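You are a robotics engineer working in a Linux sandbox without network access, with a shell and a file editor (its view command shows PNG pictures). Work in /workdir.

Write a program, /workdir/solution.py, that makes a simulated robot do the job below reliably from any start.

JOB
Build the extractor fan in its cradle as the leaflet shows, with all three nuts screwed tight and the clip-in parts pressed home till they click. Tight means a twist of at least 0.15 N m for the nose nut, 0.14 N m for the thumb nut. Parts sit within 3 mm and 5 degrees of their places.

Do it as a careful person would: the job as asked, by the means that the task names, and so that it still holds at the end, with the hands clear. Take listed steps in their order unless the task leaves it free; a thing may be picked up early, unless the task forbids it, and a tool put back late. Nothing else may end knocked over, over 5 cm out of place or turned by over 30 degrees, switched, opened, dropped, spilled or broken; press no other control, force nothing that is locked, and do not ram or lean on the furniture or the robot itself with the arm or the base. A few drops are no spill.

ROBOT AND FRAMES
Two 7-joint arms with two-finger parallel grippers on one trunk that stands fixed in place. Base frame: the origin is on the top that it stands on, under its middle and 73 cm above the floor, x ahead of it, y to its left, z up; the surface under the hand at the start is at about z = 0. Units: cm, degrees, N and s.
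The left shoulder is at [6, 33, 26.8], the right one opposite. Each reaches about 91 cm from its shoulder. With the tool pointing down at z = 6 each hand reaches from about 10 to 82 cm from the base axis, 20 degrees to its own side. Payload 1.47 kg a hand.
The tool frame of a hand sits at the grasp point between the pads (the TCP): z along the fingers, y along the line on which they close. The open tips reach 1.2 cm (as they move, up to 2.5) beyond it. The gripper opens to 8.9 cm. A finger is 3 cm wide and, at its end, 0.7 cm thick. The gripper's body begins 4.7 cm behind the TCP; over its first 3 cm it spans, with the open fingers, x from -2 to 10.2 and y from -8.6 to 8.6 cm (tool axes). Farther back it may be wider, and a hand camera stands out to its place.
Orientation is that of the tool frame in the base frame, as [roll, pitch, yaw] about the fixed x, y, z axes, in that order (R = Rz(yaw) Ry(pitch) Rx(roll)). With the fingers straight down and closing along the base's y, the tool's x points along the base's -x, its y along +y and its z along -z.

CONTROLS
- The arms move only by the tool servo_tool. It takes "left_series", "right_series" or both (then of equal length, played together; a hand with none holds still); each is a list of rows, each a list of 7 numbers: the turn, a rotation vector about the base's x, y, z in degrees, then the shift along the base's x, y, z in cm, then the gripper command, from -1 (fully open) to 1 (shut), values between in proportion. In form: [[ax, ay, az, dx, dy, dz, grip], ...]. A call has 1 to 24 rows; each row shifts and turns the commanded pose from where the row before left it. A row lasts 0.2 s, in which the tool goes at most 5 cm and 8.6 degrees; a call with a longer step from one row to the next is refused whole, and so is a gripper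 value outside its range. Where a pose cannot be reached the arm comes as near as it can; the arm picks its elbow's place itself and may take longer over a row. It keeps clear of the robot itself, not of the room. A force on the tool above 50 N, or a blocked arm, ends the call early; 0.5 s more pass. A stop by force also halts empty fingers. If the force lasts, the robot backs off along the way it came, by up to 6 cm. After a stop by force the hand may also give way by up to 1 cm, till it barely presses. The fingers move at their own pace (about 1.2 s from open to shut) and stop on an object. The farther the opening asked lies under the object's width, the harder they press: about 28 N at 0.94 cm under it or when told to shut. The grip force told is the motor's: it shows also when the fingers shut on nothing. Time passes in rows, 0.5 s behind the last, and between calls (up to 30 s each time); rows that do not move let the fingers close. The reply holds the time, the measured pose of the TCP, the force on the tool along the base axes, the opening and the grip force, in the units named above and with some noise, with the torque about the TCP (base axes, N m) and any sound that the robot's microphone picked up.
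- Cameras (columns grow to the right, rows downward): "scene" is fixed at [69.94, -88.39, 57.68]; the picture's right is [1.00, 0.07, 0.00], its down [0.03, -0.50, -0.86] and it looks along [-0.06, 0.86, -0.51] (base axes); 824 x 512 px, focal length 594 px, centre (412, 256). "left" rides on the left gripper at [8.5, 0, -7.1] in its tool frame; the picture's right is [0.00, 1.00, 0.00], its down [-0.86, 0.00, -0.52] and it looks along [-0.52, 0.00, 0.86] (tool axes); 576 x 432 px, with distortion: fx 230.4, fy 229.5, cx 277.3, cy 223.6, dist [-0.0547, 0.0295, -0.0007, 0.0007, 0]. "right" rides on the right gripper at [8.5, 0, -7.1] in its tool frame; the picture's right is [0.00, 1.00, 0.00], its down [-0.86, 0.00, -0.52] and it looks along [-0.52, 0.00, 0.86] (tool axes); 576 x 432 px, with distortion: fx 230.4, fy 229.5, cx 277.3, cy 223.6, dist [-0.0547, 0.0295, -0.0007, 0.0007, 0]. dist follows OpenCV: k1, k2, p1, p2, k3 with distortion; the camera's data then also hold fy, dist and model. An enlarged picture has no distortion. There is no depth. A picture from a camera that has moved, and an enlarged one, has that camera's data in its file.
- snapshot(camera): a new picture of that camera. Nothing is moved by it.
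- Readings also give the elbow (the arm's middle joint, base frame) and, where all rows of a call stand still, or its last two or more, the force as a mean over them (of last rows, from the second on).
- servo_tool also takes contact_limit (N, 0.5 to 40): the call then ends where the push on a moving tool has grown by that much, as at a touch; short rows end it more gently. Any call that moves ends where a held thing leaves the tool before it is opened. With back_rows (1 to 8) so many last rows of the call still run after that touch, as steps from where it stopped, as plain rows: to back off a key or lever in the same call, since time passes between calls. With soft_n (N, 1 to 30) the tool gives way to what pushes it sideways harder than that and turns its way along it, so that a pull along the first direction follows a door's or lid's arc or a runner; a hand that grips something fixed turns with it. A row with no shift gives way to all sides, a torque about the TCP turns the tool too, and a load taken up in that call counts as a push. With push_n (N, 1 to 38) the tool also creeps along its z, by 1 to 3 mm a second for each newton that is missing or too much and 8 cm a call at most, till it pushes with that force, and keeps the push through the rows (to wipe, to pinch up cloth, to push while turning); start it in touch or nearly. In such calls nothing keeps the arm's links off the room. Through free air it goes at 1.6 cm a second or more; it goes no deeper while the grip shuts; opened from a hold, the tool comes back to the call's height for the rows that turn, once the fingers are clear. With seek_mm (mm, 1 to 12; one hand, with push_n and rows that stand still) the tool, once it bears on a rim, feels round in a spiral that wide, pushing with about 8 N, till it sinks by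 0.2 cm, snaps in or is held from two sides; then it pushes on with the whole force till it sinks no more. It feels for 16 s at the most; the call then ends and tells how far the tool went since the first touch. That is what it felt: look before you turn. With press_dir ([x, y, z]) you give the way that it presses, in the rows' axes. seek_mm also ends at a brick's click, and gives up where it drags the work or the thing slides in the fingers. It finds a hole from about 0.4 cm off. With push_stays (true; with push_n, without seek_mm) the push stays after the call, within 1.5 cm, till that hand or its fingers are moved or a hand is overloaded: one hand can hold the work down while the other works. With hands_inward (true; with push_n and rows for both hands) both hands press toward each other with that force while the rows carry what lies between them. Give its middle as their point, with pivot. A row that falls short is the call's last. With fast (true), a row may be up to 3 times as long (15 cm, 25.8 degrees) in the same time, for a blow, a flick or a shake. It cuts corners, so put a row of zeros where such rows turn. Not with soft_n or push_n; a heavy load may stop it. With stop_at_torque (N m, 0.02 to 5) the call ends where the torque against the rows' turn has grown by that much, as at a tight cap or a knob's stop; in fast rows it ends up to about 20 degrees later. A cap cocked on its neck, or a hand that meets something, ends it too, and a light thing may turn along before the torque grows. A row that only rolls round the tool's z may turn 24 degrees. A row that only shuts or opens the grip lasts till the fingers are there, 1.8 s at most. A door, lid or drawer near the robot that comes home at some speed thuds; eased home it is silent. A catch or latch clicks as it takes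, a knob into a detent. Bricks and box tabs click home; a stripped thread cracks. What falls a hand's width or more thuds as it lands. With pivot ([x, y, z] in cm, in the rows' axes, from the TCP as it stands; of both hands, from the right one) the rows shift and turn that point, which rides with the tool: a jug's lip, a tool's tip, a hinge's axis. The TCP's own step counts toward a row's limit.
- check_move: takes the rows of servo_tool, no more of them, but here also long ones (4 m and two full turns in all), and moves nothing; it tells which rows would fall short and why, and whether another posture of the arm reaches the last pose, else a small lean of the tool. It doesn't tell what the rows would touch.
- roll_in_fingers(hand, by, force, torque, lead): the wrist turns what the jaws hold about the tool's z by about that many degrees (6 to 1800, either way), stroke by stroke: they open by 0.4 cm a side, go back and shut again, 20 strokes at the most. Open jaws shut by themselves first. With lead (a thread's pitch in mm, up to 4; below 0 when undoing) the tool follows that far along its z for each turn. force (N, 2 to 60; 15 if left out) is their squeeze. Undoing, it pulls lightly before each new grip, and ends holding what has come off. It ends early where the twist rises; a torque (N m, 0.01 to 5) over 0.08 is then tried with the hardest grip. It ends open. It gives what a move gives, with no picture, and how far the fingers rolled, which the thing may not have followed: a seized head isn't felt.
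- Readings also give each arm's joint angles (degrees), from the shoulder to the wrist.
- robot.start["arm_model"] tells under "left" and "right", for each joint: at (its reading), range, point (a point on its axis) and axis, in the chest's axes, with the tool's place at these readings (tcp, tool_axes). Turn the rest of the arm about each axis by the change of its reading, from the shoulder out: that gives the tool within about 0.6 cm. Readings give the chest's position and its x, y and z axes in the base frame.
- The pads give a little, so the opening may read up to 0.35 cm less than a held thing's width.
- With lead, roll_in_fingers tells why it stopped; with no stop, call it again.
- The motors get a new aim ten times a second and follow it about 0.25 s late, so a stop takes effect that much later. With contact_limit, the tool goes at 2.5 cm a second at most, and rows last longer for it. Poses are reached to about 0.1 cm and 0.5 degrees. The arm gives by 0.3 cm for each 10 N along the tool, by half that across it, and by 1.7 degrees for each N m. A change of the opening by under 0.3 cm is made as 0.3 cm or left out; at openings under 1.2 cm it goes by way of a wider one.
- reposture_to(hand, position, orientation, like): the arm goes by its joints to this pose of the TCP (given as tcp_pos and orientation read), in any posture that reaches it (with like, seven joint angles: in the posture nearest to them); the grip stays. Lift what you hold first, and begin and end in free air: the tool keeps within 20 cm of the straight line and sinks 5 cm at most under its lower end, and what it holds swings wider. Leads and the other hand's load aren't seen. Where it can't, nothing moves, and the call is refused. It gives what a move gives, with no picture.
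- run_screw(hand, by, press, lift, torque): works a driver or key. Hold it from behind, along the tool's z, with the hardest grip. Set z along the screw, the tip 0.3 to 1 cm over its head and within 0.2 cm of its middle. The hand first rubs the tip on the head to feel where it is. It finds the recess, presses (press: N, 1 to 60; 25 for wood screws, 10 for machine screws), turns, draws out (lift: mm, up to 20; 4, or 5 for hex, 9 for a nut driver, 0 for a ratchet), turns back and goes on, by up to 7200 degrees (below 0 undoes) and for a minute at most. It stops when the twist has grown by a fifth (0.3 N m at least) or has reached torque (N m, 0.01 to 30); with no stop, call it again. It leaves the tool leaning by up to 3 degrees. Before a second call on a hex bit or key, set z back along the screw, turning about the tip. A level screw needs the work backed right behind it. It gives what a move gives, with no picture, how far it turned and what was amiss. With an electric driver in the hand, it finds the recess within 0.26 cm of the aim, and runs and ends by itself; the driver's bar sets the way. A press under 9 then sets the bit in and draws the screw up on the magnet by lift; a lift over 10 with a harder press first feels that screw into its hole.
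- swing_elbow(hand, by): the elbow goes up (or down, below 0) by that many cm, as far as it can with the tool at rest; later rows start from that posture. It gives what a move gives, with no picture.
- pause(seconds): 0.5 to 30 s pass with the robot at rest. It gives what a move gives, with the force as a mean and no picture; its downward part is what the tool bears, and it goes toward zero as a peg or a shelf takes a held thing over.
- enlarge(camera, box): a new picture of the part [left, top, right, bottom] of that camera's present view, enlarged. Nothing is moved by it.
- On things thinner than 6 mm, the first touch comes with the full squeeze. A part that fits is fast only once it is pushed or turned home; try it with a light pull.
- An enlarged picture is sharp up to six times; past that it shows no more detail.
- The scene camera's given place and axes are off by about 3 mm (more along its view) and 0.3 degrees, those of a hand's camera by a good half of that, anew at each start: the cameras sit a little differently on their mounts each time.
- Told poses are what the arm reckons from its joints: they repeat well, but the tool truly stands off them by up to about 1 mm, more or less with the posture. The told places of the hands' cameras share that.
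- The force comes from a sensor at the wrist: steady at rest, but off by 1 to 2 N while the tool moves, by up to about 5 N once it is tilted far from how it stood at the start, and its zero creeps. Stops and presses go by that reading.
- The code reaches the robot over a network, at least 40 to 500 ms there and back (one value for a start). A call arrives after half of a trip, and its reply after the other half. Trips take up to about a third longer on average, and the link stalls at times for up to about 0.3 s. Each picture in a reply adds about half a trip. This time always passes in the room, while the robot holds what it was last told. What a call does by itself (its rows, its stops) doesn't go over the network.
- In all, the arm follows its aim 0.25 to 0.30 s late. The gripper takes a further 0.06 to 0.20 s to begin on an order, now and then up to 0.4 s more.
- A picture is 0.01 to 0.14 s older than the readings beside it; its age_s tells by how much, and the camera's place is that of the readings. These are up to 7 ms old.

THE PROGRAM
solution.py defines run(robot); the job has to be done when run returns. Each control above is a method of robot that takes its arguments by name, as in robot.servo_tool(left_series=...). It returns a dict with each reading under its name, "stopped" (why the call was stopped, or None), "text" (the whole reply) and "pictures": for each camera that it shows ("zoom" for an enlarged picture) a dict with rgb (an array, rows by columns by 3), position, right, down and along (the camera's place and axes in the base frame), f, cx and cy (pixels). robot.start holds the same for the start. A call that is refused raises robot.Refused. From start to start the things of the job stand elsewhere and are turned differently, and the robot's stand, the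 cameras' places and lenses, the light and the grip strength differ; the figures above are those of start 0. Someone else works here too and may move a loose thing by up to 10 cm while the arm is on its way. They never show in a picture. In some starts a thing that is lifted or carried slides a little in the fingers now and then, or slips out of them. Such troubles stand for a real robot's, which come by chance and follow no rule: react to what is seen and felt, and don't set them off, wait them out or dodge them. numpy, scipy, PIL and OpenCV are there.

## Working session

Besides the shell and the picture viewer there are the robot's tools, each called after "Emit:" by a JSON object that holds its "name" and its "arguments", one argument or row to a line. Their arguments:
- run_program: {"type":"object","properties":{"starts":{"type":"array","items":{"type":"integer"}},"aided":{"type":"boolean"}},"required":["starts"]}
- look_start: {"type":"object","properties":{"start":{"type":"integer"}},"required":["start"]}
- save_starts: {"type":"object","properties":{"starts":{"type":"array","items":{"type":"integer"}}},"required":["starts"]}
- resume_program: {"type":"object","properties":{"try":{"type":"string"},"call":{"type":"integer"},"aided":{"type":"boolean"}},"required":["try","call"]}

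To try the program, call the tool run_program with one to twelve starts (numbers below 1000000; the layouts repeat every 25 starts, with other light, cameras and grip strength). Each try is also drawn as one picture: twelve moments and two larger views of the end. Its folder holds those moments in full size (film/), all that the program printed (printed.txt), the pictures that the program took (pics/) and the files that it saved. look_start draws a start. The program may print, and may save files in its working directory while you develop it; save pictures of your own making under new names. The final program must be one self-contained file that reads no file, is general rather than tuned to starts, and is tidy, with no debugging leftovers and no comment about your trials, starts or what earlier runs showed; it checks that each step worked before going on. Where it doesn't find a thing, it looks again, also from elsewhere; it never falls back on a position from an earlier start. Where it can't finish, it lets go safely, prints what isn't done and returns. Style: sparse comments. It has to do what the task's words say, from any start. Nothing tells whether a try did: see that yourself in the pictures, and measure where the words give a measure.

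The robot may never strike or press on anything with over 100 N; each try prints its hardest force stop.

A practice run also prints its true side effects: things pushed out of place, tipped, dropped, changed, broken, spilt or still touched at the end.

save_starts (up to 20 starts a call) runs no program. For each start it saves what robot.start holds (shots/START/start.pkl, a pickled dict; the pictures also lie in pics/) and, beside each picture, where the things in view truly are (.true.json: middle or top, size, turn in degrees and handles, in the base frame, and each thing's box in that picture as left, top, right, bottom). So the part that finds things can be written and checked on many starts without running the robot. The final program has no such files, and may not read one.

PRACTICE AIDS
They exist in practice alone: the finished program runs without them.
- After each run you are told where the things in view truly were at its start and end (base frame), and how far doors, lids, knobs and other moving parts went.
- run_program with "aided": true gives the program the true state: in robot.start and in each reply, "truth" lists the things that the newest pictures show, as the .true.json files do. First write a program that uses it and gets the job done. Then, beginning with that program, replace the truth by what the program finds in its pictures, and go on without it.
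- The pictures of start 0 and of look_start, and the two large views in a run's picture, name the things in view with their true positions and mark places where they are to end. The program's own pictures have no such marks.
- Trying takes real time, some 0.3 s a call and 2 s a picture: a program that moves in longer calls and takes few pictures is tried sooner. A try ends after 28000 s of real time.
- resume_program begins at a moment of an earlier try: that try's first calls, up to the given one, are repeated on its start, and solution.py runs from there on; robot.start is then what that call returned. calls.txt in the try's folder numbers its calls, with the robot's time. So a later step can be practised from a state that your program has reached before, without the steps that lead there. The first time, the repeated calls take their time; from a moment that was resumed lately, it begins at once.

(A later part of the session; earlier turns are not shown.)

```bash
cd /workdir && cat src/e_arm.py src/f_job.py
```

```text
# ---------------------------------------------------------------- the arms

class Trouble(Exception):
    """A step didn't go as expected; the job looks again and tries anew."""


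class Link:
    """The robot, its latest readings, and a count of the parts that it has heard click in and not pop out."""

    def __init__(self, robot):
        self.robot, self.reply, self.clicks = robot, robot.start, 0

    def call(self, name, **arguments):
        try:
            self.reply = {**self.reply, **getattr(self.robot, name)(**arguments)}
        except self.robot.Refused as reason:
            raise Trouble(f'{name} was refused: {reason}') from None
        heard = [line for line in self.reply['text'].splitlines() if line.startswith('heard')]
        self.clicks += any('snap' in line or 'click' in line for line in heard) - any('pop' in line for line in heard)
        note_call(name, arguments, self.reply, heard)  # dev
        return self.reply


def tip_reach(gap):
    return np.sqrt(5.5 ** 2 - (gap / 2 - 0.93) ** 2) - 3.03


def fingers(gap):
    g, tip = gap / 2, tip_reach(gap)
    return Blocks.spanning((-1.55, 1.55, g, g + 0.65, tip - 3.9, tip), (-0.8, 0.8, g, g + 1.15, tip - 3.9, tip - 1.3),
                           (-1.55, 1.55, g, g + 1.6, tip - 5.3, tip - 3.9),
                           (-1.5, 1.5, g, g + 3.4, tip - 8, tip - 5.3)).around(0, 180)


PALM = Blocks.spanning((-2.3, 2.3, -5.5, 5.5, -8, -4.5), (-4.2, 4.2, -5.5, 5.5, -18, -7.5), (-8, -4, -4, 4, -16, -8.6),
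                       (2, 11.2, -3.2, 3.2, -11, -5.1), (-5.5, 5.5, -5.5, 5.5, -30, -18))
STILL = np.zeros(6)


class Arm:
    def __init__(self, link, side):
        self.link, self.side, self.sign = link, side, 1 if side == 'left' else -1
        start = link.robot.start
        model, chest = start['arm_model'][side], np.array(start['chest position'])
        self.home, self.axes = np.array(model['at']), unit(np.array(model['axis']))
        self.pivots = np.array(model['point']) + chest
        self.zero = Pose(model['tcp'] + chest, Rotation.from_matrix(np.transpose(model['tool_axes'])).as_matrix())
        self.shoulder = self.pivots[0]
        self.offset, self.skew, self.unloaded = np.zeros(3), Pose(), np.zeros(3)
        self.lens = View(start['pictures'][side])
        self.mount = self.pose.inv() * self.lens.cam
        self.command, self.clutter, self.solved = -1.0, Blocks(), {}
        self.held = self.grasp = None
        self.aim = self.pose.p

    def read(self, key):
        return np.array(self.link.reply[f'{self.side}_{key}'], float)

    @property
    def pose(self):
        R = Rotation.from_euler('xyz', self.read('orientation'), degrees=True).as_matrix()
        return Pose(self.read('tcp_pos') + self.offset, R)

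    @property
    def gap(self):
        return float(self.read('finger_gap'))

    @property
    def force(self):
        return self.read('ft_force') - self.unloaded

    def tare(self):
        self.unloaded, self.aim = self.read('ft_force'), self.pose.p

    def relax(self):
        """Takes back what the arm has given way by since the tare."""
        self.shift(self.pose.p - self.aim, 0.6)

    @property
    def holds(self):
        return abs(self.gap + 0.1 - self.grasp.width) < 0.35

    @property
    def carried(self):
        """The pose of the part in the jaws."""
        return self.pose * self.grasp.hold.inv()

    def forward(self, q):
        """The tool's pose, and each joint's place and axis."""
        R, p, pivots, axes = EYE, 0, [], []
        for pivot, axis, spin in zip(self.pivots, self.axes,
                                     Rotation.from_rotvec(self.axes * np.radians(q - self.home)[:, None]).as_matrix()):
            pivots.append(R @ pivot + p)
            axes.append(R @ axis)
            R = R @ spin
            p = pivots[-1] - R @ pivot
        return Pose(p, R) * self.zero, np.array(pivots), np.array(axes)

    def solve(self, pose):
        """Joint angles with the elbow up, or None where the pose is not within easy reach."""
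        key = np.round(np.r_[pose.p, 20 * pose.R.ravel()], 1).tobytes()
        if key not in self.solved:
            found = []
            for swivel in (0, -15, -30):
                if found and found[-1][1] > 2.4 or (q := self.posture(pose, swivel)) is None:
                    break
                found.append((q, self.shoulder_room(q)))
            q, room = best(found)
            self.solved[key] = q if room > 1.7 else None
        return self.solved[key]

    def posture(self, pose, swivel):
        wrist = pose([0, 0, -24.5]) - self.shoulder
        if length(wrist) > 73 or wrist[0] < 6:
            return None
        bearing = -self.sign * np.degrees(np.arctan2(wrist[1], wrist[0]))
        q = np.array([bearing, 15, swivel, 95, 0, 70, wrap(bearing - 180 + self.sign * Pose(R=pose.R @ DOWN).yaw)])
        free = [0, 1, 3, 4, 5, 6]
        for _ in range(16):
            now, pivots, axes = self.forward(q)
            error = now.step_to(pose) / [30, 30, 30, 1, 1, 1]
            if np.abs(error).max() < 1e-3:
                q[6] = wrap(q[6])
                easy = 34 < q[3] < 167 and abs(q[4]) < 110 and 15 < q[5] < 160 and abs(q[6]) < 150 and abs(q[1]) < 100
                return q if easy else None
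            J = np.c_[np.cross(axes, now.p - pivots) / 30, axes].T[:, free]
            step = np.degrees(np.linalg.solve(J.T @ J + 1e-3 * np.eye(6), J.T @ error))
            q[free] += step * min(1, 25 / np.abs(step).max())
        return None

    def mind(self, clutter):
        self.clutter, self.solved = clutter, {}

    def shoulder_room(self, q):
        """How far the upper arm, which bulges inward at the shoulder, stays from the clutter."""
        _, pivots, axes = self.forward(q)
        along, inward = unit(pivots[2] - pivots[1]), -self.sign * axes[1]
        core = [pivots[1] + a * along + b * inward for a, b in product(range(0, 17, 2), (0, 4.5, 8.5))]
        return self.clutter.distance(np.array(core)).min(initial=99) - 4.5

    def forearm(self, q):
        elbow, wrist = self.forward(q)[1][3:5]
        along = unit(wrist - elbow)
        across = unit(np.cross(along, Z))
        return Blocks((elbow + wrist) / 2, [length(wrist - elbow) / 2 + 5, 6, 6], [along, across, np.cross(along, across)])

    def servo(self, rows, **options):
        """Plays rows of (turn, shift); tells whether they ran to their end."""
        rows = [[float(v) for v in row] + [self.command] for row in rows]
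        for i in range(0, len(rows), 24):
            if self.link.call('servo_tool', **{f'{self.side}_series': rows[i:i + 24]}, **options)['stopped']:
                self.aim = self.pose.p
                return False
        self.aim = self.pose.p if 'push_n' in options else self.aim + np.sum(rows, 0)[3:6]
        return True

    def move(self, pose, step=3.0, **options):
        shift, rotation = pose.p - self.pose.p, np.degrees(turn_between(self.pose.R, pose.R))
        n = int(np.ceil(max(length(shift) / step, length(rotation) / 7, 1e-6)))
        return self.servo([np.r_[rotation, shift] / n] * n, **options)

    def shift(self, by, step=3.0, **options):
        return self.move(self.pose.shifted(by), step, **options)

    def withdraw(self, pose):
        """Backs out of a contact, which the robot may take for a loss of what it held and stop at."""
        any(self.move(pose, 1.5) for _ in range(3))

    def settle(self, pose):
        for _ in range(5):
            error = self.pose.step_to(pose)
            if length(error[:2]) < 0.035 and abs(error[2]) < 0.08 and np.degrees(length(error[3:])) < 0.3:
                return
            self.move(pose, contact_limit=8)

    def swing(self, pose, q, splits=3):
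        """Goes straight by the joints. Where that strays far from the tool's straight line, the robot would choose a
        way of its own, blind to the room; such a move is made in legs."""
        way = np.linspace(self.read('joint angles'), q, 9)
        path = np.array([self.forward(k)[0].p for k in way])
        stray, dip = length(path - np.linspace(path[0], path[-1], 9)).max(), path[[0, -1], 2].min() - path[:, 2].min()
        if stray < 15 and dip < 3 or not splits:
            angles = Rotation.from_matrix(pose.R).as_euler('xyz', degrees=True)
            try:
                return not self.link.call('reposture_to', hand=self.side, position=(pose.p - self.offset).tolist(),
                                          orientation=angles.tolist(), like=q.tolist())['stopped']
            except Trouble:
                note('refused', show(pose), round(stray), round(dip), sys.exc_info()[1])  # dev
                if not splits:
                    raise
        return self.swing(self.forward(way[4])[0], way[4], splits - 1) and self.swing(pose, q, splits - 1)

    def set_gap(self, gap):
        self.command = float(np.clip(1 - gap / 4.44, -1, 1))
        self.servo([STILL])

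    def look(self, points, margin=0.5):
        """An enlarged picture that holds these points."""
        self.lens.cam, size = self.pose * self.mount, self.lens.size
        points = np.atleast_2d(points)
        uv = self.lens.project(points)
        pad = margin * self.lens.f[0] / max(self.lens.cam.local(points)[:, 2].min(), 5)
        low, high = np.clip(uv.min(0) - pad, 0, size), np.clip(uv.max(0) + pad, 0, size)
        half = size / 2 * np.clip(((high - low) / size).max(), 1 / 6, 1)
        middle = np.clip((low + high) / 2, half, size - half)
        frame = [int(round(v)) for v in np.r_[middle - half, middle + half]]
        picture = self.link.call('enlarge', camera=self.side, box=frame)['pictures']['zoom']
        view = View(picture, (fingers(self.gap) + PALM[:1]).at(self.pose))
        view.cam = (view.cam * self.skew).shifted(self.offset)
        return view

    def viewpoints(self, target, eye):
        """Tool poses that put the camera at the eye with the target in free view, the most upright first."""
        sight, poses = unit(target - eye), []
        for yaw, slant in product(range(0, 360, 20), (12, 25)):
            y = unit(np.cross(sight, turn(Z, yaw) @ X))
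            z = turn(y, slant) @ sight
            R = np.c_[np.cross(y, z), y, z]
            cost = angle(z, -Z) + slant + 12 * abs(y[0]) + 0.06 * abs(wrap(yaw))
            poses.append((cost, Pose(eye - R @ self.mount.p, R)))
        return [pose for _, pose in sorted(poses, key=lambda c: c[0])]


# ---------------------------------------------------------------- getting about and looking

def square(middle, hx, hy):
    return middle + CORNERS[::2] * [hx, hy, 0]


class Worker:
    def __init__(self, robot):
        self.link, self.bench = Link(robot), Bench()
        self.arms = [Arm(self.link, side) for side in ('left', 'right')]
        self.care = {}

    def other(self, arm):
        return self.arms[arm is self.arms[0]]

    def arms_for(self, point):
        return sorted(self.arms, key=lambda arm: length(point - arm.shoulder))

    def hand(self, arm):
        """The hand with what it holds, in the tool's frame."""
        blocks = fingers(arm.gap) + PALM
        return blocks + arm.held.kind.body.at(arm.grasp.hold.inv()) if arm.held else blocks

    def reachable(self, arm, pose, height):
        """The pose raised to a height, and drawn toward the shoulder as far as that needs."""
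        inward = unit((arm.shoulder - pose.p) * [1, 1, 0])
        raised = (pose.shifted(max(height - pose.p[2], 0) * Z + k * inward) for k in range(0, 14, 2))
        return next((p for p in raised if arm.solve(p) is not None), None)

    def travel(self, arm, goal):
        """From free air to free air, as low as the way allows."""
        if goal is None or arm.solve(goal) is None:
            raise Trouble(f'the {arm.side} arm does not reach that far')
        obstacles, hand, now = self.bench.obstacles(arm.held), self.hand(arm), arm.pose

        def room(poses):
            return min(hand.at(pose).clearance(obstacles, 3.0) for pose in poses)

        def line(a, b):
            return [a.nudged(a.step_to(b) * k) for k in np.linspace(0, 1, 8)]
        joints, enough = arm.read('joint angles'), min(2.5, room([now, goal])) * 0.7 - 0.05
        change = np.abs(joints - arm.solve(goal))
        if length(goal.p - now.p) < 15 and change.max() < 35 and change[2] < 12 and room(line(now, goal)) >= enough:
            arrived = arm.move(goal, **self.care)
        else:
            for height in (0, 12, 16, 20, 24, 28, 33, 38):
                a = now if now.p[2] >= height else self.reachable(arm, now, height) or now.shifted((height - now.p[2]) * Z)
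                b = goal if goal.p[2] > height - 0.5 else self.reachable(arm, goal, height) or goal
                first = joints if a is now or arm.solve(a) is None else arm.solve(a)
                if room(arm.forward(q)[0] for q in np.linspace(first, arm.solve(b), 20)) > 2.5:
                    break
            over = self.reachable(arm, goal, goal.p[2] + 3.5) or goal
            arrived = ((a is now or arm.move(a, **self.care)) and arm.swing(b, arm.solve(b))
                       and (over.p[2] > b.p[2] - 0.1 or arm.move(over, 2.5, **self.care))
                       and (b is goal or arm.move(goal, contact_limit=15)))
        if not arrived or length(arm.pose.p - goal.p) > 1:
            if 'held thing' not in str(self.link.reply['stopped']):
                # The room is not as believed, so the arms feel their way from here on.
                self.care = {'contact_limit': 15}
                arm.shift(4 * Z, **self.care)
            raise Trouble(f'the {arm.side} arm was stopped on its way')

    def park(self, arm):
        rest = Pose([34, 50 * arm.sign, 34], turn(Z, 130 * arm.sign) @ DOWN)
        if length(arm.pose.p - rest.p) > 3:
            self.travel(arm, rest)

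    def go(self, arm, goal):
        self.park(self.other(arm))
        self.travel(arm, goal)

    def view_from(self, eye, points, margin):
        target = np.atleast_2d(points).mean(0)
        obstacles = self.bench.obstacles()
        for spin, nearer in product((0, 30, -30, 60, -60), (0, 0.15, 0.3)):
            for arm in self.arms_for(target):
                place = target + turn(Z, spin) @ (eye - target)
                for pose in arm.viewpoints(target, place + nearer * (arm.shoulder - place) * [1, 1, 0]):
                    q = arm.solve(pose)
                    if q is not None and (self.hand(arm).at(pose) + arm.forearm(q)).clearance(obstacles, 3) > 2.5:
                        self.go(arm, pose)
                        return arm.look(points, margin)
        raise Trouble('no place to look from')

    def find_station(self):
        """Finds the housing, and sets each hand's camera and reckoning by it."""
        bench, first = self.bench, [View(self.link.robot.start['pictures'][arm.side]) for arm in self.arms]
        pose, match = (None, 0) if bench.housing.pose else bench.find_housing(first)
        for arm, yaw in product(self.arms, (90, 180)):
            if match < 0.5:
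                above = Pose([45, 12 * arm.sign, 36], turn(Z, yaw * arm.sign) @ DOWN)
                arm.swing(above, arm.solve(above))
                pose, match = bench.find_housing([View(self.link.call('snapshot', camera=arm.side)['pictures'][arm.side])])
        if match < 0.5:
            raise Trouble('the housing is not to be seen')
        bench.housing.pose, bench.mat.pose = pose, pose * MAT_UNDER_HOUSING
        found = []
        for arm in self.arms:
            views, arm.skew = [], Pose()
            for yaw, lean, distance in ((45, 0, 30), (110, 0, 19.5), (160, 15, 30), (270, -10, 30)):
                R = turn(Z, arm.sign * yaw) @ turn(Y, lean) @ DOWN
                eye = pose([-2.5, 0, 0]) - distance * R @ turn(Y, -20) @ Z
                self.go(arm, self.reachable(arm, Pose(eye - R @ arm.mount.p, R), 0))
                views.append(arm.look(pose(square(-2.5 * X, 10.5, 8))))
            seen, arm.skew = fit_camera(pose, views, Blocks())
            if fit(HOUSING.shape, seen, views, [0.08], belief(0.01, 0.01))[1] < 0.6:
                raise Trouble('the pictures of the housing disagree')
            found.append(seen)
        pose = found[0].nudged(found[0].step_to(found[1]) / 2)
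        bench.housing.pose = Pose(pose.p, turn(Z, pose.yaw))
        bench.mat.pose = bench.housing.pose * MAT_UNDER_HOUSING
        for arm, seen in zip(self.arms, found):
            arm.offset = pose.p - seen.p

    def scan(self, middle, turned=0):
        """Two pictures of a patch of the bench, from different sides."""
        ways = [turn(Z, turned) @ [k * 10, k * 4, 0] + 35 * Z for k in (1, -1)]
        return [self.view_from(middle + way, square(middle, 12.5, 17), margin=0) for way in ways]

    def cells(self):
        return [self.bench.mat.pose([x, y, 0]) for x, y in ((-13, -31), (10, -31), (10, 0), (-13, 0), (-13, 31), (10, 31))]
```

```bash
cd /workdir && cat src/g_plan.py
```

```text
# ---------------------------------------------------------------- grasps and places

class Grasp:
    """hold: the tool's pose in the part's frame. slack: how far each jaw stands off the part before and after."""

    def __init__(self, hold, width, slack=0.5):
        self.hold, self.width, self.slack = hold, width, slack

    @property
    def opening(self):
        return self.width + 2 * self.slack


def grasp_at(tip, y, z, width):
    return Grasp(Pose(tip - z * tip_reach(width), np.c_[np.cross(y, z), y, z]), width)


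def closings(kind, up):
    """The handles, each with a nearly level direction for the jaws and its width that way."""
    for handle, axes in kind.handles:
        ways = [sign * EYE[i] for i in axes for sign in (1, -1)]
        if kind.round:
            level = unit(np.cross(up + 1e-6 * X, Z))
            ways = [way for way in ways if way[2]] + [turn(Z, a) @ level for a in range(0, 360, 20)]
        yield from ((handle, way, 2 * handle.half[0] @ way ** 2) for way in ways if abs(way @ up) < 0.5)


def fitting_grasps(kind):
    narrowest = min(width for _, _, width in closings(kind, Z))
    return [grasp_at(handle.mid[0] * [1, 1, 0] + kind.tips * Z, y, -Z, width)
            for handle, y, width in closings(kind, Z) if width < narrowest + 1 and (kind is FRAME or not handle.mid[0, 1])]


@lru_cache(None)
def moving_grasps(kind, up, new_up):
    """Grasps that take a part lying with one side up and can put it down with another side up, the best first."""
    ups, found = unit(np.array([up, new_up])), []
    floors = (kind.body.corners @ ups.T).min(0) + 0.17
    for handle, y, width in closings(kind, ups[0]):
        a = X if abs(y[2]) > 0.5 else Z
        b = np.cross(y, a)
        ha, hb = handle.half[0] @ a ** 2, 0.4 if kind.round and a is Z else handle.half[0] @ b ** 2
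        u, v = np.mgrid[-0.9:0.91:0.2, -0.9:0.91:0.2].reshape(2, -1, 1)
        face = handle.mid[0] + u * ha * a + v * hb * b
        for tilt in range(-55, 56, 5):
            z = turn(y, tilt) @ unit((ups[0] @ y) * y - ups[0])
            x = np.cross(y, z)
            if (ups @ x).min() < -0.6 or (ups @ z).max() > -0.55 or abs(ups[1] @ y) > 0.3:
                continue
            edge = np.abs(ups @ x) * 1.55 + np.abs(ups @ y) * (width / 2 + 1.2)
            for shift, back in product((0, -0.5, 0.5, -1, 1, -1.5, 1.5, -1.9, 1.9), (0, 0.3, 0.7)):
                start = handle.mid[0] + shift * x
                depth = min(((ups @ start - edge - floors) / -(ups @ z)).min(), ((face - start) @ z).max(), 1.2) - back
                pad = (np.abs((face - start) @ x) < 1.5) & ((face - start) @ z < depth)
                area = pad.mean() * 4 * ha * hb
                grasp = grasp_at(start + depth * z, y, z, width)
                if area > min(0.5, 2 * ha * hb) and (kind.radius < 4 or PALM.at(grasp.hold).clearance(kind.body) > 0.05):
                    lean = sum(angle(z, -way) for way in ups) + 15 * max(0, -(ups @ x).min())
                    off_middle = 12 * abs(shift) + 10 * abs(handle.mid[0, 1]) * (kind is SLAT)
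                    found.append((lean + 40 / min(area, 4) + off_middle + 10 * back + 3 * width, grasp))
    return [grasp for _, grasp in sorted(found, key=lambda f: f[0])]


def skew_grasps(kind, up):
    """Grasps across a small part's corners. The jaws turn it square as they shut."""
    corners = kind.body.corners - kind.middle
    for depth, tilt, shift, yaw in product((1, 0.25), (0, 15, -15), (0, 0.6, -0.6), range(0, 360, 15)):
        y = turn(up, yaw) @ unit(np.cross(up, X + Y + Z))
        z, width = turn(y, tilt) @ -up, np.ptp(corners @ y)
        tip = kind.middle + (depth * ((corners @ up).min() + abs(tilt) / 36) + 0.3) * up + shift * np.cross(y, z)
        if width < 6.5 and kind not in LONG + SQUAT:
            yield grasp_at(tip, y, z, width)


def rest_side(kind, up):
    """The side that is up when the part has settled from this lean."""
    if kind.round and abs(up[2]) < 0.7:
        return unit(up * [1, 1, 0])
    return np.where(np.abs(up) == np.abs(up).max(), np.sign(up), 0)


def key(v):
    return tuple(np.round(v, 2) + 0.0)


def some(options):
    """The first few, and then a sample of the rest."""
    return chain(islice(options, 4), islice(options, 0, 64, 8))


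class Planner:
    def __init__(self, bench, arms):
        self.bench, self.arms = bench, arms
        self.margin, self.failed = 0.2, []
        self.taken = FINISHED_FAN.at(bench.housing.pose)

    def scene(self, *without):
        return self.bench.obstacles(*without) + self.bench.bodies(*without).grown(self.margin)

    def hover(self, arm, tool):
        """A pose behind this one, from which the part can be looked at and approached."""
        poses = (tool.shifted(-back * tool.R[:, 2]) for back in (7, 5, 3.5))
        return next((pose for pose in poses if arm.solve(pose) is not None), None)

    def workable(self, arm, kind, pose, grasp, scene, slacks=(0.6, 0.3)):
        """The grasp with as much slack as there is room for, or None where the arm cannot hold the part so."""
        tool = pose * grasp.hold
        if length(tool([0, 0, -24.5]) - arm.shoulder) > 73 or PALM.at(tool).clearance(scene) < 0.5:
            return None
        for slack in slacks:
            jaws = fingers(grasp.width + 2 * slack)
            if (jaws + fingers(grasp.width)).at(tool).clearance(scene) > 0.05 and \
                    (jaws + PALM).at(grasp.hold).clearance(kind.body) > 0.05:
                q = arm.solve(tool)
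                if q is not None and self.hover(arm, tool) and arm.forearm(q).clearance(scene) > 1:
                    return Grasp(grasp.hold, grasp.width, slack)
                return None
        return None

    def seatings(self, arm, thing, seat, grasp):
        """The turns about its axis at which this arm can put the part on its seat, the handiest first."""
        scene, place, found = self.bench.obstacles(thing), self.bench.base(seat).pose * seat.pose, []
        for yaw in range(0, 360, 30 if seat.kind.round else seat.kind.spin):
            turned = Pose(R=turn(Z, yaw))
            if self.workable(arm, seat.kind, place * turned, grasp, scene, [0.25]):
                found.append((abs(arm.solve(place * turned * grasp.hold)[6]), turned))
        return [turned for _, turned in sorted(found, key=lambda f: f[0])]

    def picks(self, kind, pose, grasps, scene):
        arms = sorted(self.arms, key=lambda arm: length(pose.p - arm.shoulder))
        for slack, grasp, arm in product((0.6, 0.3), grasps, arms):
            if (roomy := self.workable(arm, kind, pose, grasp, scene, [slack])) and \
                    all(length((pose * grasp.hold).step_to(tool)) > 0.45 for tool in self.failed):
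                yield arm, roomy

    def onward(self, thing, pose, seat, scene):
        """Picks that bring the part nearer its seat, each with the side that is up after it; None for the seat itself."""
        kind, up = thing.kind, pose.R[2]
        if up[2] > 0.997:
            for arm, grasp in self.picks(kind, pose, fitting_grasps(kind), scene):
                if self.seatings(arm, thing, seat, grasp):
                    yield arm, grasp, None
        else:
            # A long part on its side is too long to be taken by its ends, so it is stood on one of them first.
            sides = [Y, -Y, X, -X] if up[2] < -0.5 else [Y, -Y] if kind in LONG and abs(up[0]) > 0.7 else [Z]
            # A finger is too wide to turn a squat part all the way, so that is put down leaning and settles by itself.
            for lean, side in product((0, 15, 24) if kind in SQUAT else (0,), sides):
                side = turn(unit(np.cross(side, up)), min(lean, angle(side, up))) @ side
                grasps = moving_grasps(kind, key(up), key(side))[:150]
                yield from ((arm, grasp, side) for arm, grasp in self.picks(kind, pose, grasps, scene))

    def spots(self, thing):
        """Bare places on the mat, the roomy and near ones first."""
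        bench, size = self.bench, 2.5 if thing.kind in (MOTOR, *LONG) else thing.kind.radius
        grid = bench.mat.pose(np.mgrid[-14:14.1:1.0, -40:40.1:1.0, 0:1].reshape(3, -1).T)
        others = bench.bodies(thing) + self.taken
        room = np.minimum(others.distance(grid).min(1), others.distance(grid + 5.8 * Z).min(1)) - size
        room[length(grid - next((t.middle for t in bench.things if t.kind is FRAME and t.pose), 0)) < 9] = -9
        cost = 0.12 * length(grid - thing.middle) + 0.15 * np.abs(grid[:, 0] - 48) - np.minimum(room, 7)
        cost[(room < 0.5 - 0.3 * size) | (bench.off_mat(grid).max(1) > -min(size + 1.5, 8.5))] = np.inf
        for _ in range(25):
            i = cost.argmin()
            if cost[i] == np.inf:
                return
            yield grid[i]
            cost[length(grid - grid[i]) < 5] = np.inf

    def places(self, arm, thing, grasp, side):
        """Poses on the mat, with that side up, at which this arm can put the part down."""
        kind, scene = thing.kind, self.scene(thing) + self.taken
        bodies = self.bench.bodies(thing) + self.taken
        level = turn(unit(np.cross(side + 1e-6 * X, Z)), angle(side, Z))
        now = Pose(R=thing.pose.R @ level.T).yaw
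        for spot in self.spots(thing):
            for yaw in sorted(range(-180, 180, 30), key=abs):
                pose = self.bench.lowered(kind, centred(kind, spot, turn(Z, now + yaw) @ level))
                body = kind.body.at(pose)
                if self.bench.off_mat(body.corners).max() < -0.3 and body.clearance(bodies) > 1 and \
                        self.workable(arm, kind, pose, grasp, scene, [0.6]):
                    yield pose

    def relocations(self, thing, scene):
        kind, up = thing.kind, thing.pose.R[2]
        flat = rest_side(kind, up)
        for grasps, side in ((moving_grasps(kind, key(up), key(flat)), flat), (list(skew_grasps(kind, up)), up)):
            yield from ((arm, grasp, side) for arm, grasp in self.picks(kind, thing.pose, grasps, scene))

    def hemmed_in(self, thing):
        """Whether the finished fan would keep the hands from this part."""
        return thing.body.clearance(self.taken, 12) < 12 and not any(self.relocations(thing, self.scene(thing) + self.taken))

    def aside(self, thing, away_from):
        for arm, grasp, side in islice(self.relocations(thing, self.scene(thing)), 4):
            for place in self.places(arm, thing, grasp, side):
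                if thing.kind.body.at(place).clearance(away_from, 9) > 7:
                    return thing, arm, grasp, place
        return None

    def advance(self, thing, pose, seat, scene):
        """(arm, grasp, place) for a move from this pose to the seat, or to a place from which the part gets on."""
        for arm, grasp, side in some(self.onward(thing, pose, seat, scene)):
            if side is None:
                return arm, grasp, None
            for place in islice(self.places(arm, thing, grasp, side), 40):
                if any(self.onward(thing, self.bench.levelled(thing.kind, place, 35) or place, seat, scene)):
                    return arm, grasp, place
        return None

    def next_move(self, thing, seat):
        """(part, arm, grasp, place); a place of None is the seat. The part may be a neighbour that is in the way."""
        for self.margin in (0.25, 0.05):
            scene = self.scene(thing)
            if move := self.advance(thing, thing.pose, seat, scene):
                return thing, *move
            for arm, grasp, side in some(self.relocations(thing, scene)):
                for place in islice(self.places(arm, thing, grasp, side), 60):
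                    if self.advance(thing, place, seat, scene):
                        return thing, arm, grasp, place
            gaps = {t: t.body.clearance(thing.body, 6) for t in self.bench.things if t.loose and t.pose and t is not thing}
            near = sorted((t for t in gaps if gaps[t] < 6), key=gaps.get)
            for group in [[t] for t in near[:3]] + [near]:
                if any(self.relocations(thing, self.scene(thing, *group))):
                    for other in group:
                        if move := self.aside(other, thing.body):
                            return move
        return None

    def pushers(self, thing, way, far):
        """Arms, and poses from which their shut fingers can push the part that far along the way."""
        scene, body, jaws = self.scene(thing), thing.body, fingers(0)
        floor = max(body.corners[:, 2].min(), self.bench.ground(thing.middle, 6))
        level = np.c_[np.cross(Z, way), way, -Z]
        leans = [EYE] + [turn(turn(Z, yaw) @ way, lean) for lean in (7, 15, 25, 35) for yaw in range(0, 360, 90)]
        for lean, across, spin in product(leans, (0, 0.5, -0.5, 1, -1), range(0, 360, 90)):
            tool = Pose(R=lean @ level @ turn(Z, spin))
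            tips = thing.middle + across * level[:, 0] - (thing.kind.radius + 2.5) * way
            tool.p = np.r_[(tips - tool([0, 0, tip_reach(0)]))[:2], floor + 0.25 - jaws.at(tool).corners[:, 2].min()]
            while (room := jaws.at(tool).clearance(body)) > 0.6 and (thing.middle - tool.p) @ way > 0:
                tool = tool.shifted((room - 0.5) * way)
            path = [tool.shifted(k * way) for k in np.linspace(0, far + 0.5, 5)] + [tool.shifted(-4 * tool.R[:, 2])]
            if jaws.at(tool.shifted(1.3 * way)).clearance(body) < -0.4 and \
                    all(jaws.at(p).clearance(scene) > 0.05 and PALM.at(p).clearance(scene + body) > 0.5 for p in path):
                yield from ((arm, tool) for arm in self.arms if all(arm.solve(p) is not None for p in path)
                            and arm.forearm(arm.solve(tool)).clearance(scene) > 1)

    def shove(self, thing):
        """(arm, tool, shift) that pushes a part out to where the jaws get round it."""
        bench, kind, up = self.bench, thing.kind, thing.pose.R[2]
        scene, bodies = self.scene(thing), bench.bodies(thing) + bench.clutter + bench.mat.body
        along = unit(thing.pose.R[:, 1 if abs(up[1]) < 0.7 else 0] * [1, 1, 0]) if kind in LONG else bench.mat.pose.R[:, 0]
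        grasps = moving_grasps(kind, key(up), key(rest_side(kind, up))) + list(skew_grasps(kind, up))
        room, beyond = min(thing.body.clearance(bodies), 0) - 0.3, bench.off_mat(thing.middle)
        for far, yaw in product((4, 7, 10, 13, 17), (90, 270, 0, 180, 20, 340, 160, 200, 45, 135, 225, 315)):
            way = turn(Z, yaw) @ along
            if (bench.off_mat(thing.middle + far * way) < np.maximum(beyond + 0.5, 0)).all() and \
                    all(thing.body.at(Pose(k * way)).clearance(bodies) > room for k in range(1, far + 1)) and \
                    any(self.picks(kind, thing.pose.shifted((far - 1) * way), grasps[::len(grasps) // 150 + 1], scene)):
                for arm, tool in self.pushers(thing, way, far):
                    return arm, tool, (far + 0.5) * way
        return None
```

```bash
cd /workdir && cat src/h_hand.py
```

```text
# ---------------------------------------------------------------- finding, taking and putting down

class Handler(Worker):
    def __init__(self, robot):
        super().__init__(robot)
        self.planner = None

    def side_views(self, middle, radius, way):
        eyes = [middle + (1 + radius / 10) * (16 * Z + 12 * turn(Z, yaw) @ way) for yaw in (20, 200)]
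        return [self.view_from(eye, middle + CORNERS * radius * [1, 1, 0.5], margin=1) for eye in eyes]

    def locate(self, views, on_fan=False):
        """Checks the loose parts that these pictures cover, and looks in them for those that are missing."""
        bench = self.bench
        loose = [thing for thing in bench.things if thing.loose]
        for thing in loose:
            if thing.pose and (near := nearest(views, thing.middle)):
                if bench.refit(thing, thing.pose, near)[1] < 0.45:
                    thing.forget()
        for thing in loose:
            if thing.score < thing.enough:
                pose, score = bench.search(thing, views, on_fan)
                if 0.3 < score < thing.enough:
                    with suppress(Trouble):
                        close = self.side_views(pose(thing.kind.middle), thing.kind.radius + 2, Y)
                        pose, score = bench.search(thing, close, on_fan)
                if score > max(thing.least_score, thing.score):
                    thing.pose, thing.score = pose, score
                note('found', thing.kind.name, 'on fan' * on_fan, round(score, 2), pose and show(pose))  # dev

    def survey(self, turned=0):
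        views = [view for cell in self.cells() for view in self.scan(cell, turned)]
        if not turned:
            self.bench.find_clutter(views)
            for arm in self.arms:
                arm.mind(self.bench.clutter)
        self.locate(views)

    def find_missing(self):
        """Looks where missing parts were last seen, then on the fan and all over the bench, and from other sides."""
        def missing(most=1):
            return [thing for thing in self.bench.things if thing.score < min(thing.enough, most)]
        for thing in missing():
            if thing.last_seen is not None and thing in missing():
                mat = self.bench.mat.pose
                self.locate(self.scan(mat(np.clip(mat.local(thing.last_seen), [-13, -36, 0], [13, 36, 0])), 60))
        for turned, most in ((0, 1), (90, 0.55)):
            if any(thing.last_seen is not None for thing in missing(most)):
                views = self.side_views(self.bench.housing.pose([-2.5, 0, 2]), 9, turn(Z, turned) @ [0, 0.6, 0])
                self.locate(views, on_fan=True)
            if missing(most):
                self.survey(turned)
        for thing in self.bench.things:
            if thing.pose and thing.score < 1:
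                # A find counts as vain until the jaws have had the part.
                thing.score, thing.vain_finds = 1, thing.vain_finds + [thing.middle]

    def confirm(self, thing, views):
        """Brings a loose part's pose up to date from new pictures; tells whether it lay as believed."""
        if not any(view.shows(thing.pose(thing.kind.core), self.bench.bodies(thing)).any() for view in views):
            note('  hidden')  # dev
            return True
        pose, match = self.bench.refit(thing, thing.pose, views)
        note('  confirm', thing.kind.name, round(match, 2), round(self.bench.credible(thing, pose, views), 2), show(pose), np.round(thing.pose.step_to(pose)[:3], 2))  # dev
        score = max(match, self.bench.least_match(thing, pose, views)) * self.bench.credible(thing, pose, views) ** 0.5
        if score < (0.66 if thing.kind in LARGE else 0.45):
            thing.forget()
            raise Trouble(f'the {thing.kind.name} is not where it was')
        if thing.views and not thing.flat:
            both, better = self.bench.refit(thing, thing.pose, thing.views + views, (0.2, 0.12, 0.08))
            pose = both if better > 0.6 else pose
        if thing.kind in (HOOD, COVER, FRAME, LENS) and not thing.top_known:
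            other, better = self.bench.refit(thing, flipped(thing.kind, pose), views)
            note('  flipped', round(better, 2))  # dev
            pose = other if better > match + (0.1 if thing.last_seen is None else 0.03) else pose
            thing.top_known = abs(better - match) > 0.1
        same = length(pose(thing.kind.middle) - thing.middle) < 0.5 and angle(pose.R[2], thing.pose.R[2]) < 8
        thing.pose = pose
        if thing.kind in MARKED:
            end = sum(marked_end(thing.kind, pose, view, self.bench.bodies(thing)) for view in views)
            note('  top', end)  # dev
            if end < 0:
                thing.pose = flipped(thing.kind, pose)
            thing.top_known |= end != 0
            return same and end >= 0
        if thing.kind is SLAT and pose.R[2, 2] < -0.1 and not thing.top_known:
            thing.pose = flipped(SLAT, pose)
        return same

    def inspect(self, thing):
        """A closer look at a part that leans, or whose top is not yet known."""
        if thing.flat and (thing.top_known or thing.kind not in MARKED) or thing.views:
            return
        axis = thing.pose.R[:, 2]
        views = self.side_views(thing.middle, thing.kind.radius, unit(axis * [1, 1, 0]) if abs(axis[2]) < 0.7 else Y)
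        self.confirm(thing, views)
        thing.views = views

    def check_grip(self, arm):
        if not arm.holds:
            raise Trouble(f'the {arm.held.kind.name} is not between the jaws')

    def take(self, arm, thing, grasp):
        """From just behind the grasp pose: closes in, shuts the jaws, and notes how the part then sits in them."""
        tool = thing.pose * grasp.hold
        arm.move(tool.shifted(-2.5 * tool.R[:, 2]), contact_limit=8)
        if not arm.move(tool, 0.5, contact_limit=5):
            if length(arm.pose.p - tool.p) > 0.35:
                arm.shift(-4 * tool.R[:, 2])
                thing.forget()
                raise Trouble(f'the jaws met something on their way to the {thing.kind.name}')
            arm.shift(0.1 * Z)
        elif length(arm.pose.p - tool.p) > 0.12:
            arm.move(tool, contact_limit=5)
        arm.set_gap(0)
        hold, y = thing.pose.inv() * arm.pose, grasp.hold.R[:, 1]
        hold = hold.nudged(np.r_[y * (y @ (grasp.hold.p - hold.p)), np.cross(hold.R[:, 1], y)])
        arm.held, arm.grasp, thing.views = thing, Grasp(hold, grasp.width, grasp.slack), []
        note('  took', thing.kind.name, arm.side, round(arm.gap, 2), round(grasp.width, 2))  # dev
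        self.check_grip(arm)

    def pick(self, arm, thing, grasp):
        # A grasp that comes to nothing is not tried again.
        self.planner.failed.append(thing.pose * grasp.hold)
        arm.set_gap(grasp.opening)
        self.go(arm, self.planner.hover(arm, thing.pose * grasp.hold))
        if not self.confirm(thing, [arm.look(thing.body.corners, 1.0)]):
            return False
        self.take(arm, thing, grasp)
        self.planner.failed, thing.vain_finds = [], []
        hand, others = self.hand(arm), self.bench.bodies(thing)
        way = max((Z, -arm.pose.R[:, 2]), key=lambda way: min(
            hand.at(arm.pose.shifted(k * way)).clearance(others, 0.1) for k in (1, 2.5, 4)))
        arm.shift(4 * way, 1.0, contact_limit=12)
        self.check_grip(arm)
        return True

    def check_hold(self, arm, view):
        """Fits the held part in a picture of its own hand: as it was taken, or as having slid down in the jaws."""
        self.check_grip(arm)
        thing, tool = arm.held, arm.pose
        shape, believed, axes = thing.kind.shape, tool * arm.grasp.hold.inv(), tool.R.T
        lever = tool([0, 0, 1.8]) - believed.p
        start = slide(shape, believed, [view], 0.25, plane=axes[:2] * [[1], [0.6]])
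        firm = belief([0.01 if thing.kind is SLAT else 0.15, 0.1, 0.01], [0.5, 0.5, 0.7], tool.R, lever)
        pose, match = fit(shape, start, [view], (0.15, 0.1, 0.06), firm, anchor=believed)
        slid, slack = [], belief([0.02, 0.1, 0.5], [1.5, 5, 1], tool.R, lever)
        for spin in np.outer([0, -0.15, 0.15, -0.35, 0.35] if match < 0.6 else [0], axes[1]):
            start = believed.nudged(np.r_[np.cross(lever, spin) - 0.5 * Z, spin])
            start = slide(shape, start, [view], 0.9, plane=np.array([0.15 * axes[1], Z]))
            slid.append(fit(shape, start, [view], (0.3, 0.2, 0.15, 0.1, 0.06), slack))
        other, better = best(slid)
        step = believed.step_to(other)
        note('  hold', round(match, 2), held_step(believed, pose, tool), '| slid', round(better, 2), held_step(believed, other, tool))  # dev
        if better > match + 0.08 and (abs(step[2]) > 0.25 or np.degrees(length(step[3:])) * thing.kind.radius > 8):
            pose, match = other, better
        keep(view, 'hold', thing.kind, pose)  # dev
        if match > 0.35:
            arm.grasp.hold = pose.inv() * tool
        thing.pose = arm.carried

    def let_go(self, arm, slack):
        thing = arm.held
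        thing.pose = arm.carried
        arm.set_gap(arm.grasp.width + 2 * slack)
        arm.held = None
        arm.withdraw(self.planner.hover(arm, arm.pose) or arm.pose.shifted(-4 * arm.pose.R[:, 2]))
        return thing

    def put_down(self, arm, place):
        thing, planned, taken = arm.held, place * arm.grasp.hold, self.planner.taken
        # The spot stays barred if the part cannot be put down there.
        self.planner.taken = taken + thing.kind.body.at(place)
        self.go(arm, self.reachable(arm, planned, planned.p[2] + 3) or planned)
        self.check_hold(arm, arm.look(arm.carried(thing.kind.body.corners)))
        tool = place * arm.grasp.hold
        if arm.solve(tool) is None or PALM.at(tool).clearance(self.bench.obstacles(thing)) < 0.2:
            tool = planned
        if not arm.move(tool.shifted(0.6 * Z), contact_limit=5) and arm.pose.p[2] > tool.p[2] + 1:
            arm.shift(5 * Z)
            raise Trouble('the spot is not bare')
        arm.move(tool.shifted(-0.6 * Z), 0.15, contact_limit=3)
        note('  down', np.round(arm.pose.p - tool.p, 2))  # dev
        if length(arm.pose.p - tool.p) > 1.5:
            raise Trouble(f'the {thing.kind.name} has not come down on the mat')
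        self.planner.taken = taken
        self.let_go(arm, 0.6)
        thing.pose = self.bench.levelled(thing.kind, thing.pose, 35) or thing.pose
        self.confirm(thing, [arm.look(thing.body.corners, 1.0)])

    def put_down_anyhow(self, arm):
        thing = arm.held
        thing.pose = arm.carried
        for side in (Z, rest_side(thing.kind, thing.pose.R[2])):
            for place in self.planner.places(arm, thing, arm.grasp, side):
                return self.put_down(arm, place)
        upright = turn(Z, 150 * arm.sign) @ DOWN @ arm.grasp.hold.R.T
        for spot in self.planner.spots(thing):
            return self.put_down(arm, self.bench.lowered(thing.kind, centred(thing.kind, spot, upright)))
        raise Trouble(f'there is no room to put the {thing.kind.name} down')

    def shift_part(self, thing, arm, grasp, place):
        if self.pick(arm, thing, grasp):
            self.put_down(arm, place)

    def shove(self, thing, arm, tool, shift):
        back = -4 * tool.R[:, 2]
        arm.set_gap(0)
        self.go(arm, tool.shifted(back))
        if arm.move(tool, 0.5, contact_limit=5):
            arm.shift(shift, 0.5, contact_limit=8)
            note('  shoved', np.round(arm.pose.p - tool.p, 1), 'of', np.round(shift, 1))  # dev
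            thing.pose = thing.pose.shifted(arm.pose.p - tool.p)
            arm.shift(-0.5 * unit(shift))
        arm.shift(back, contact_limit=8)
```

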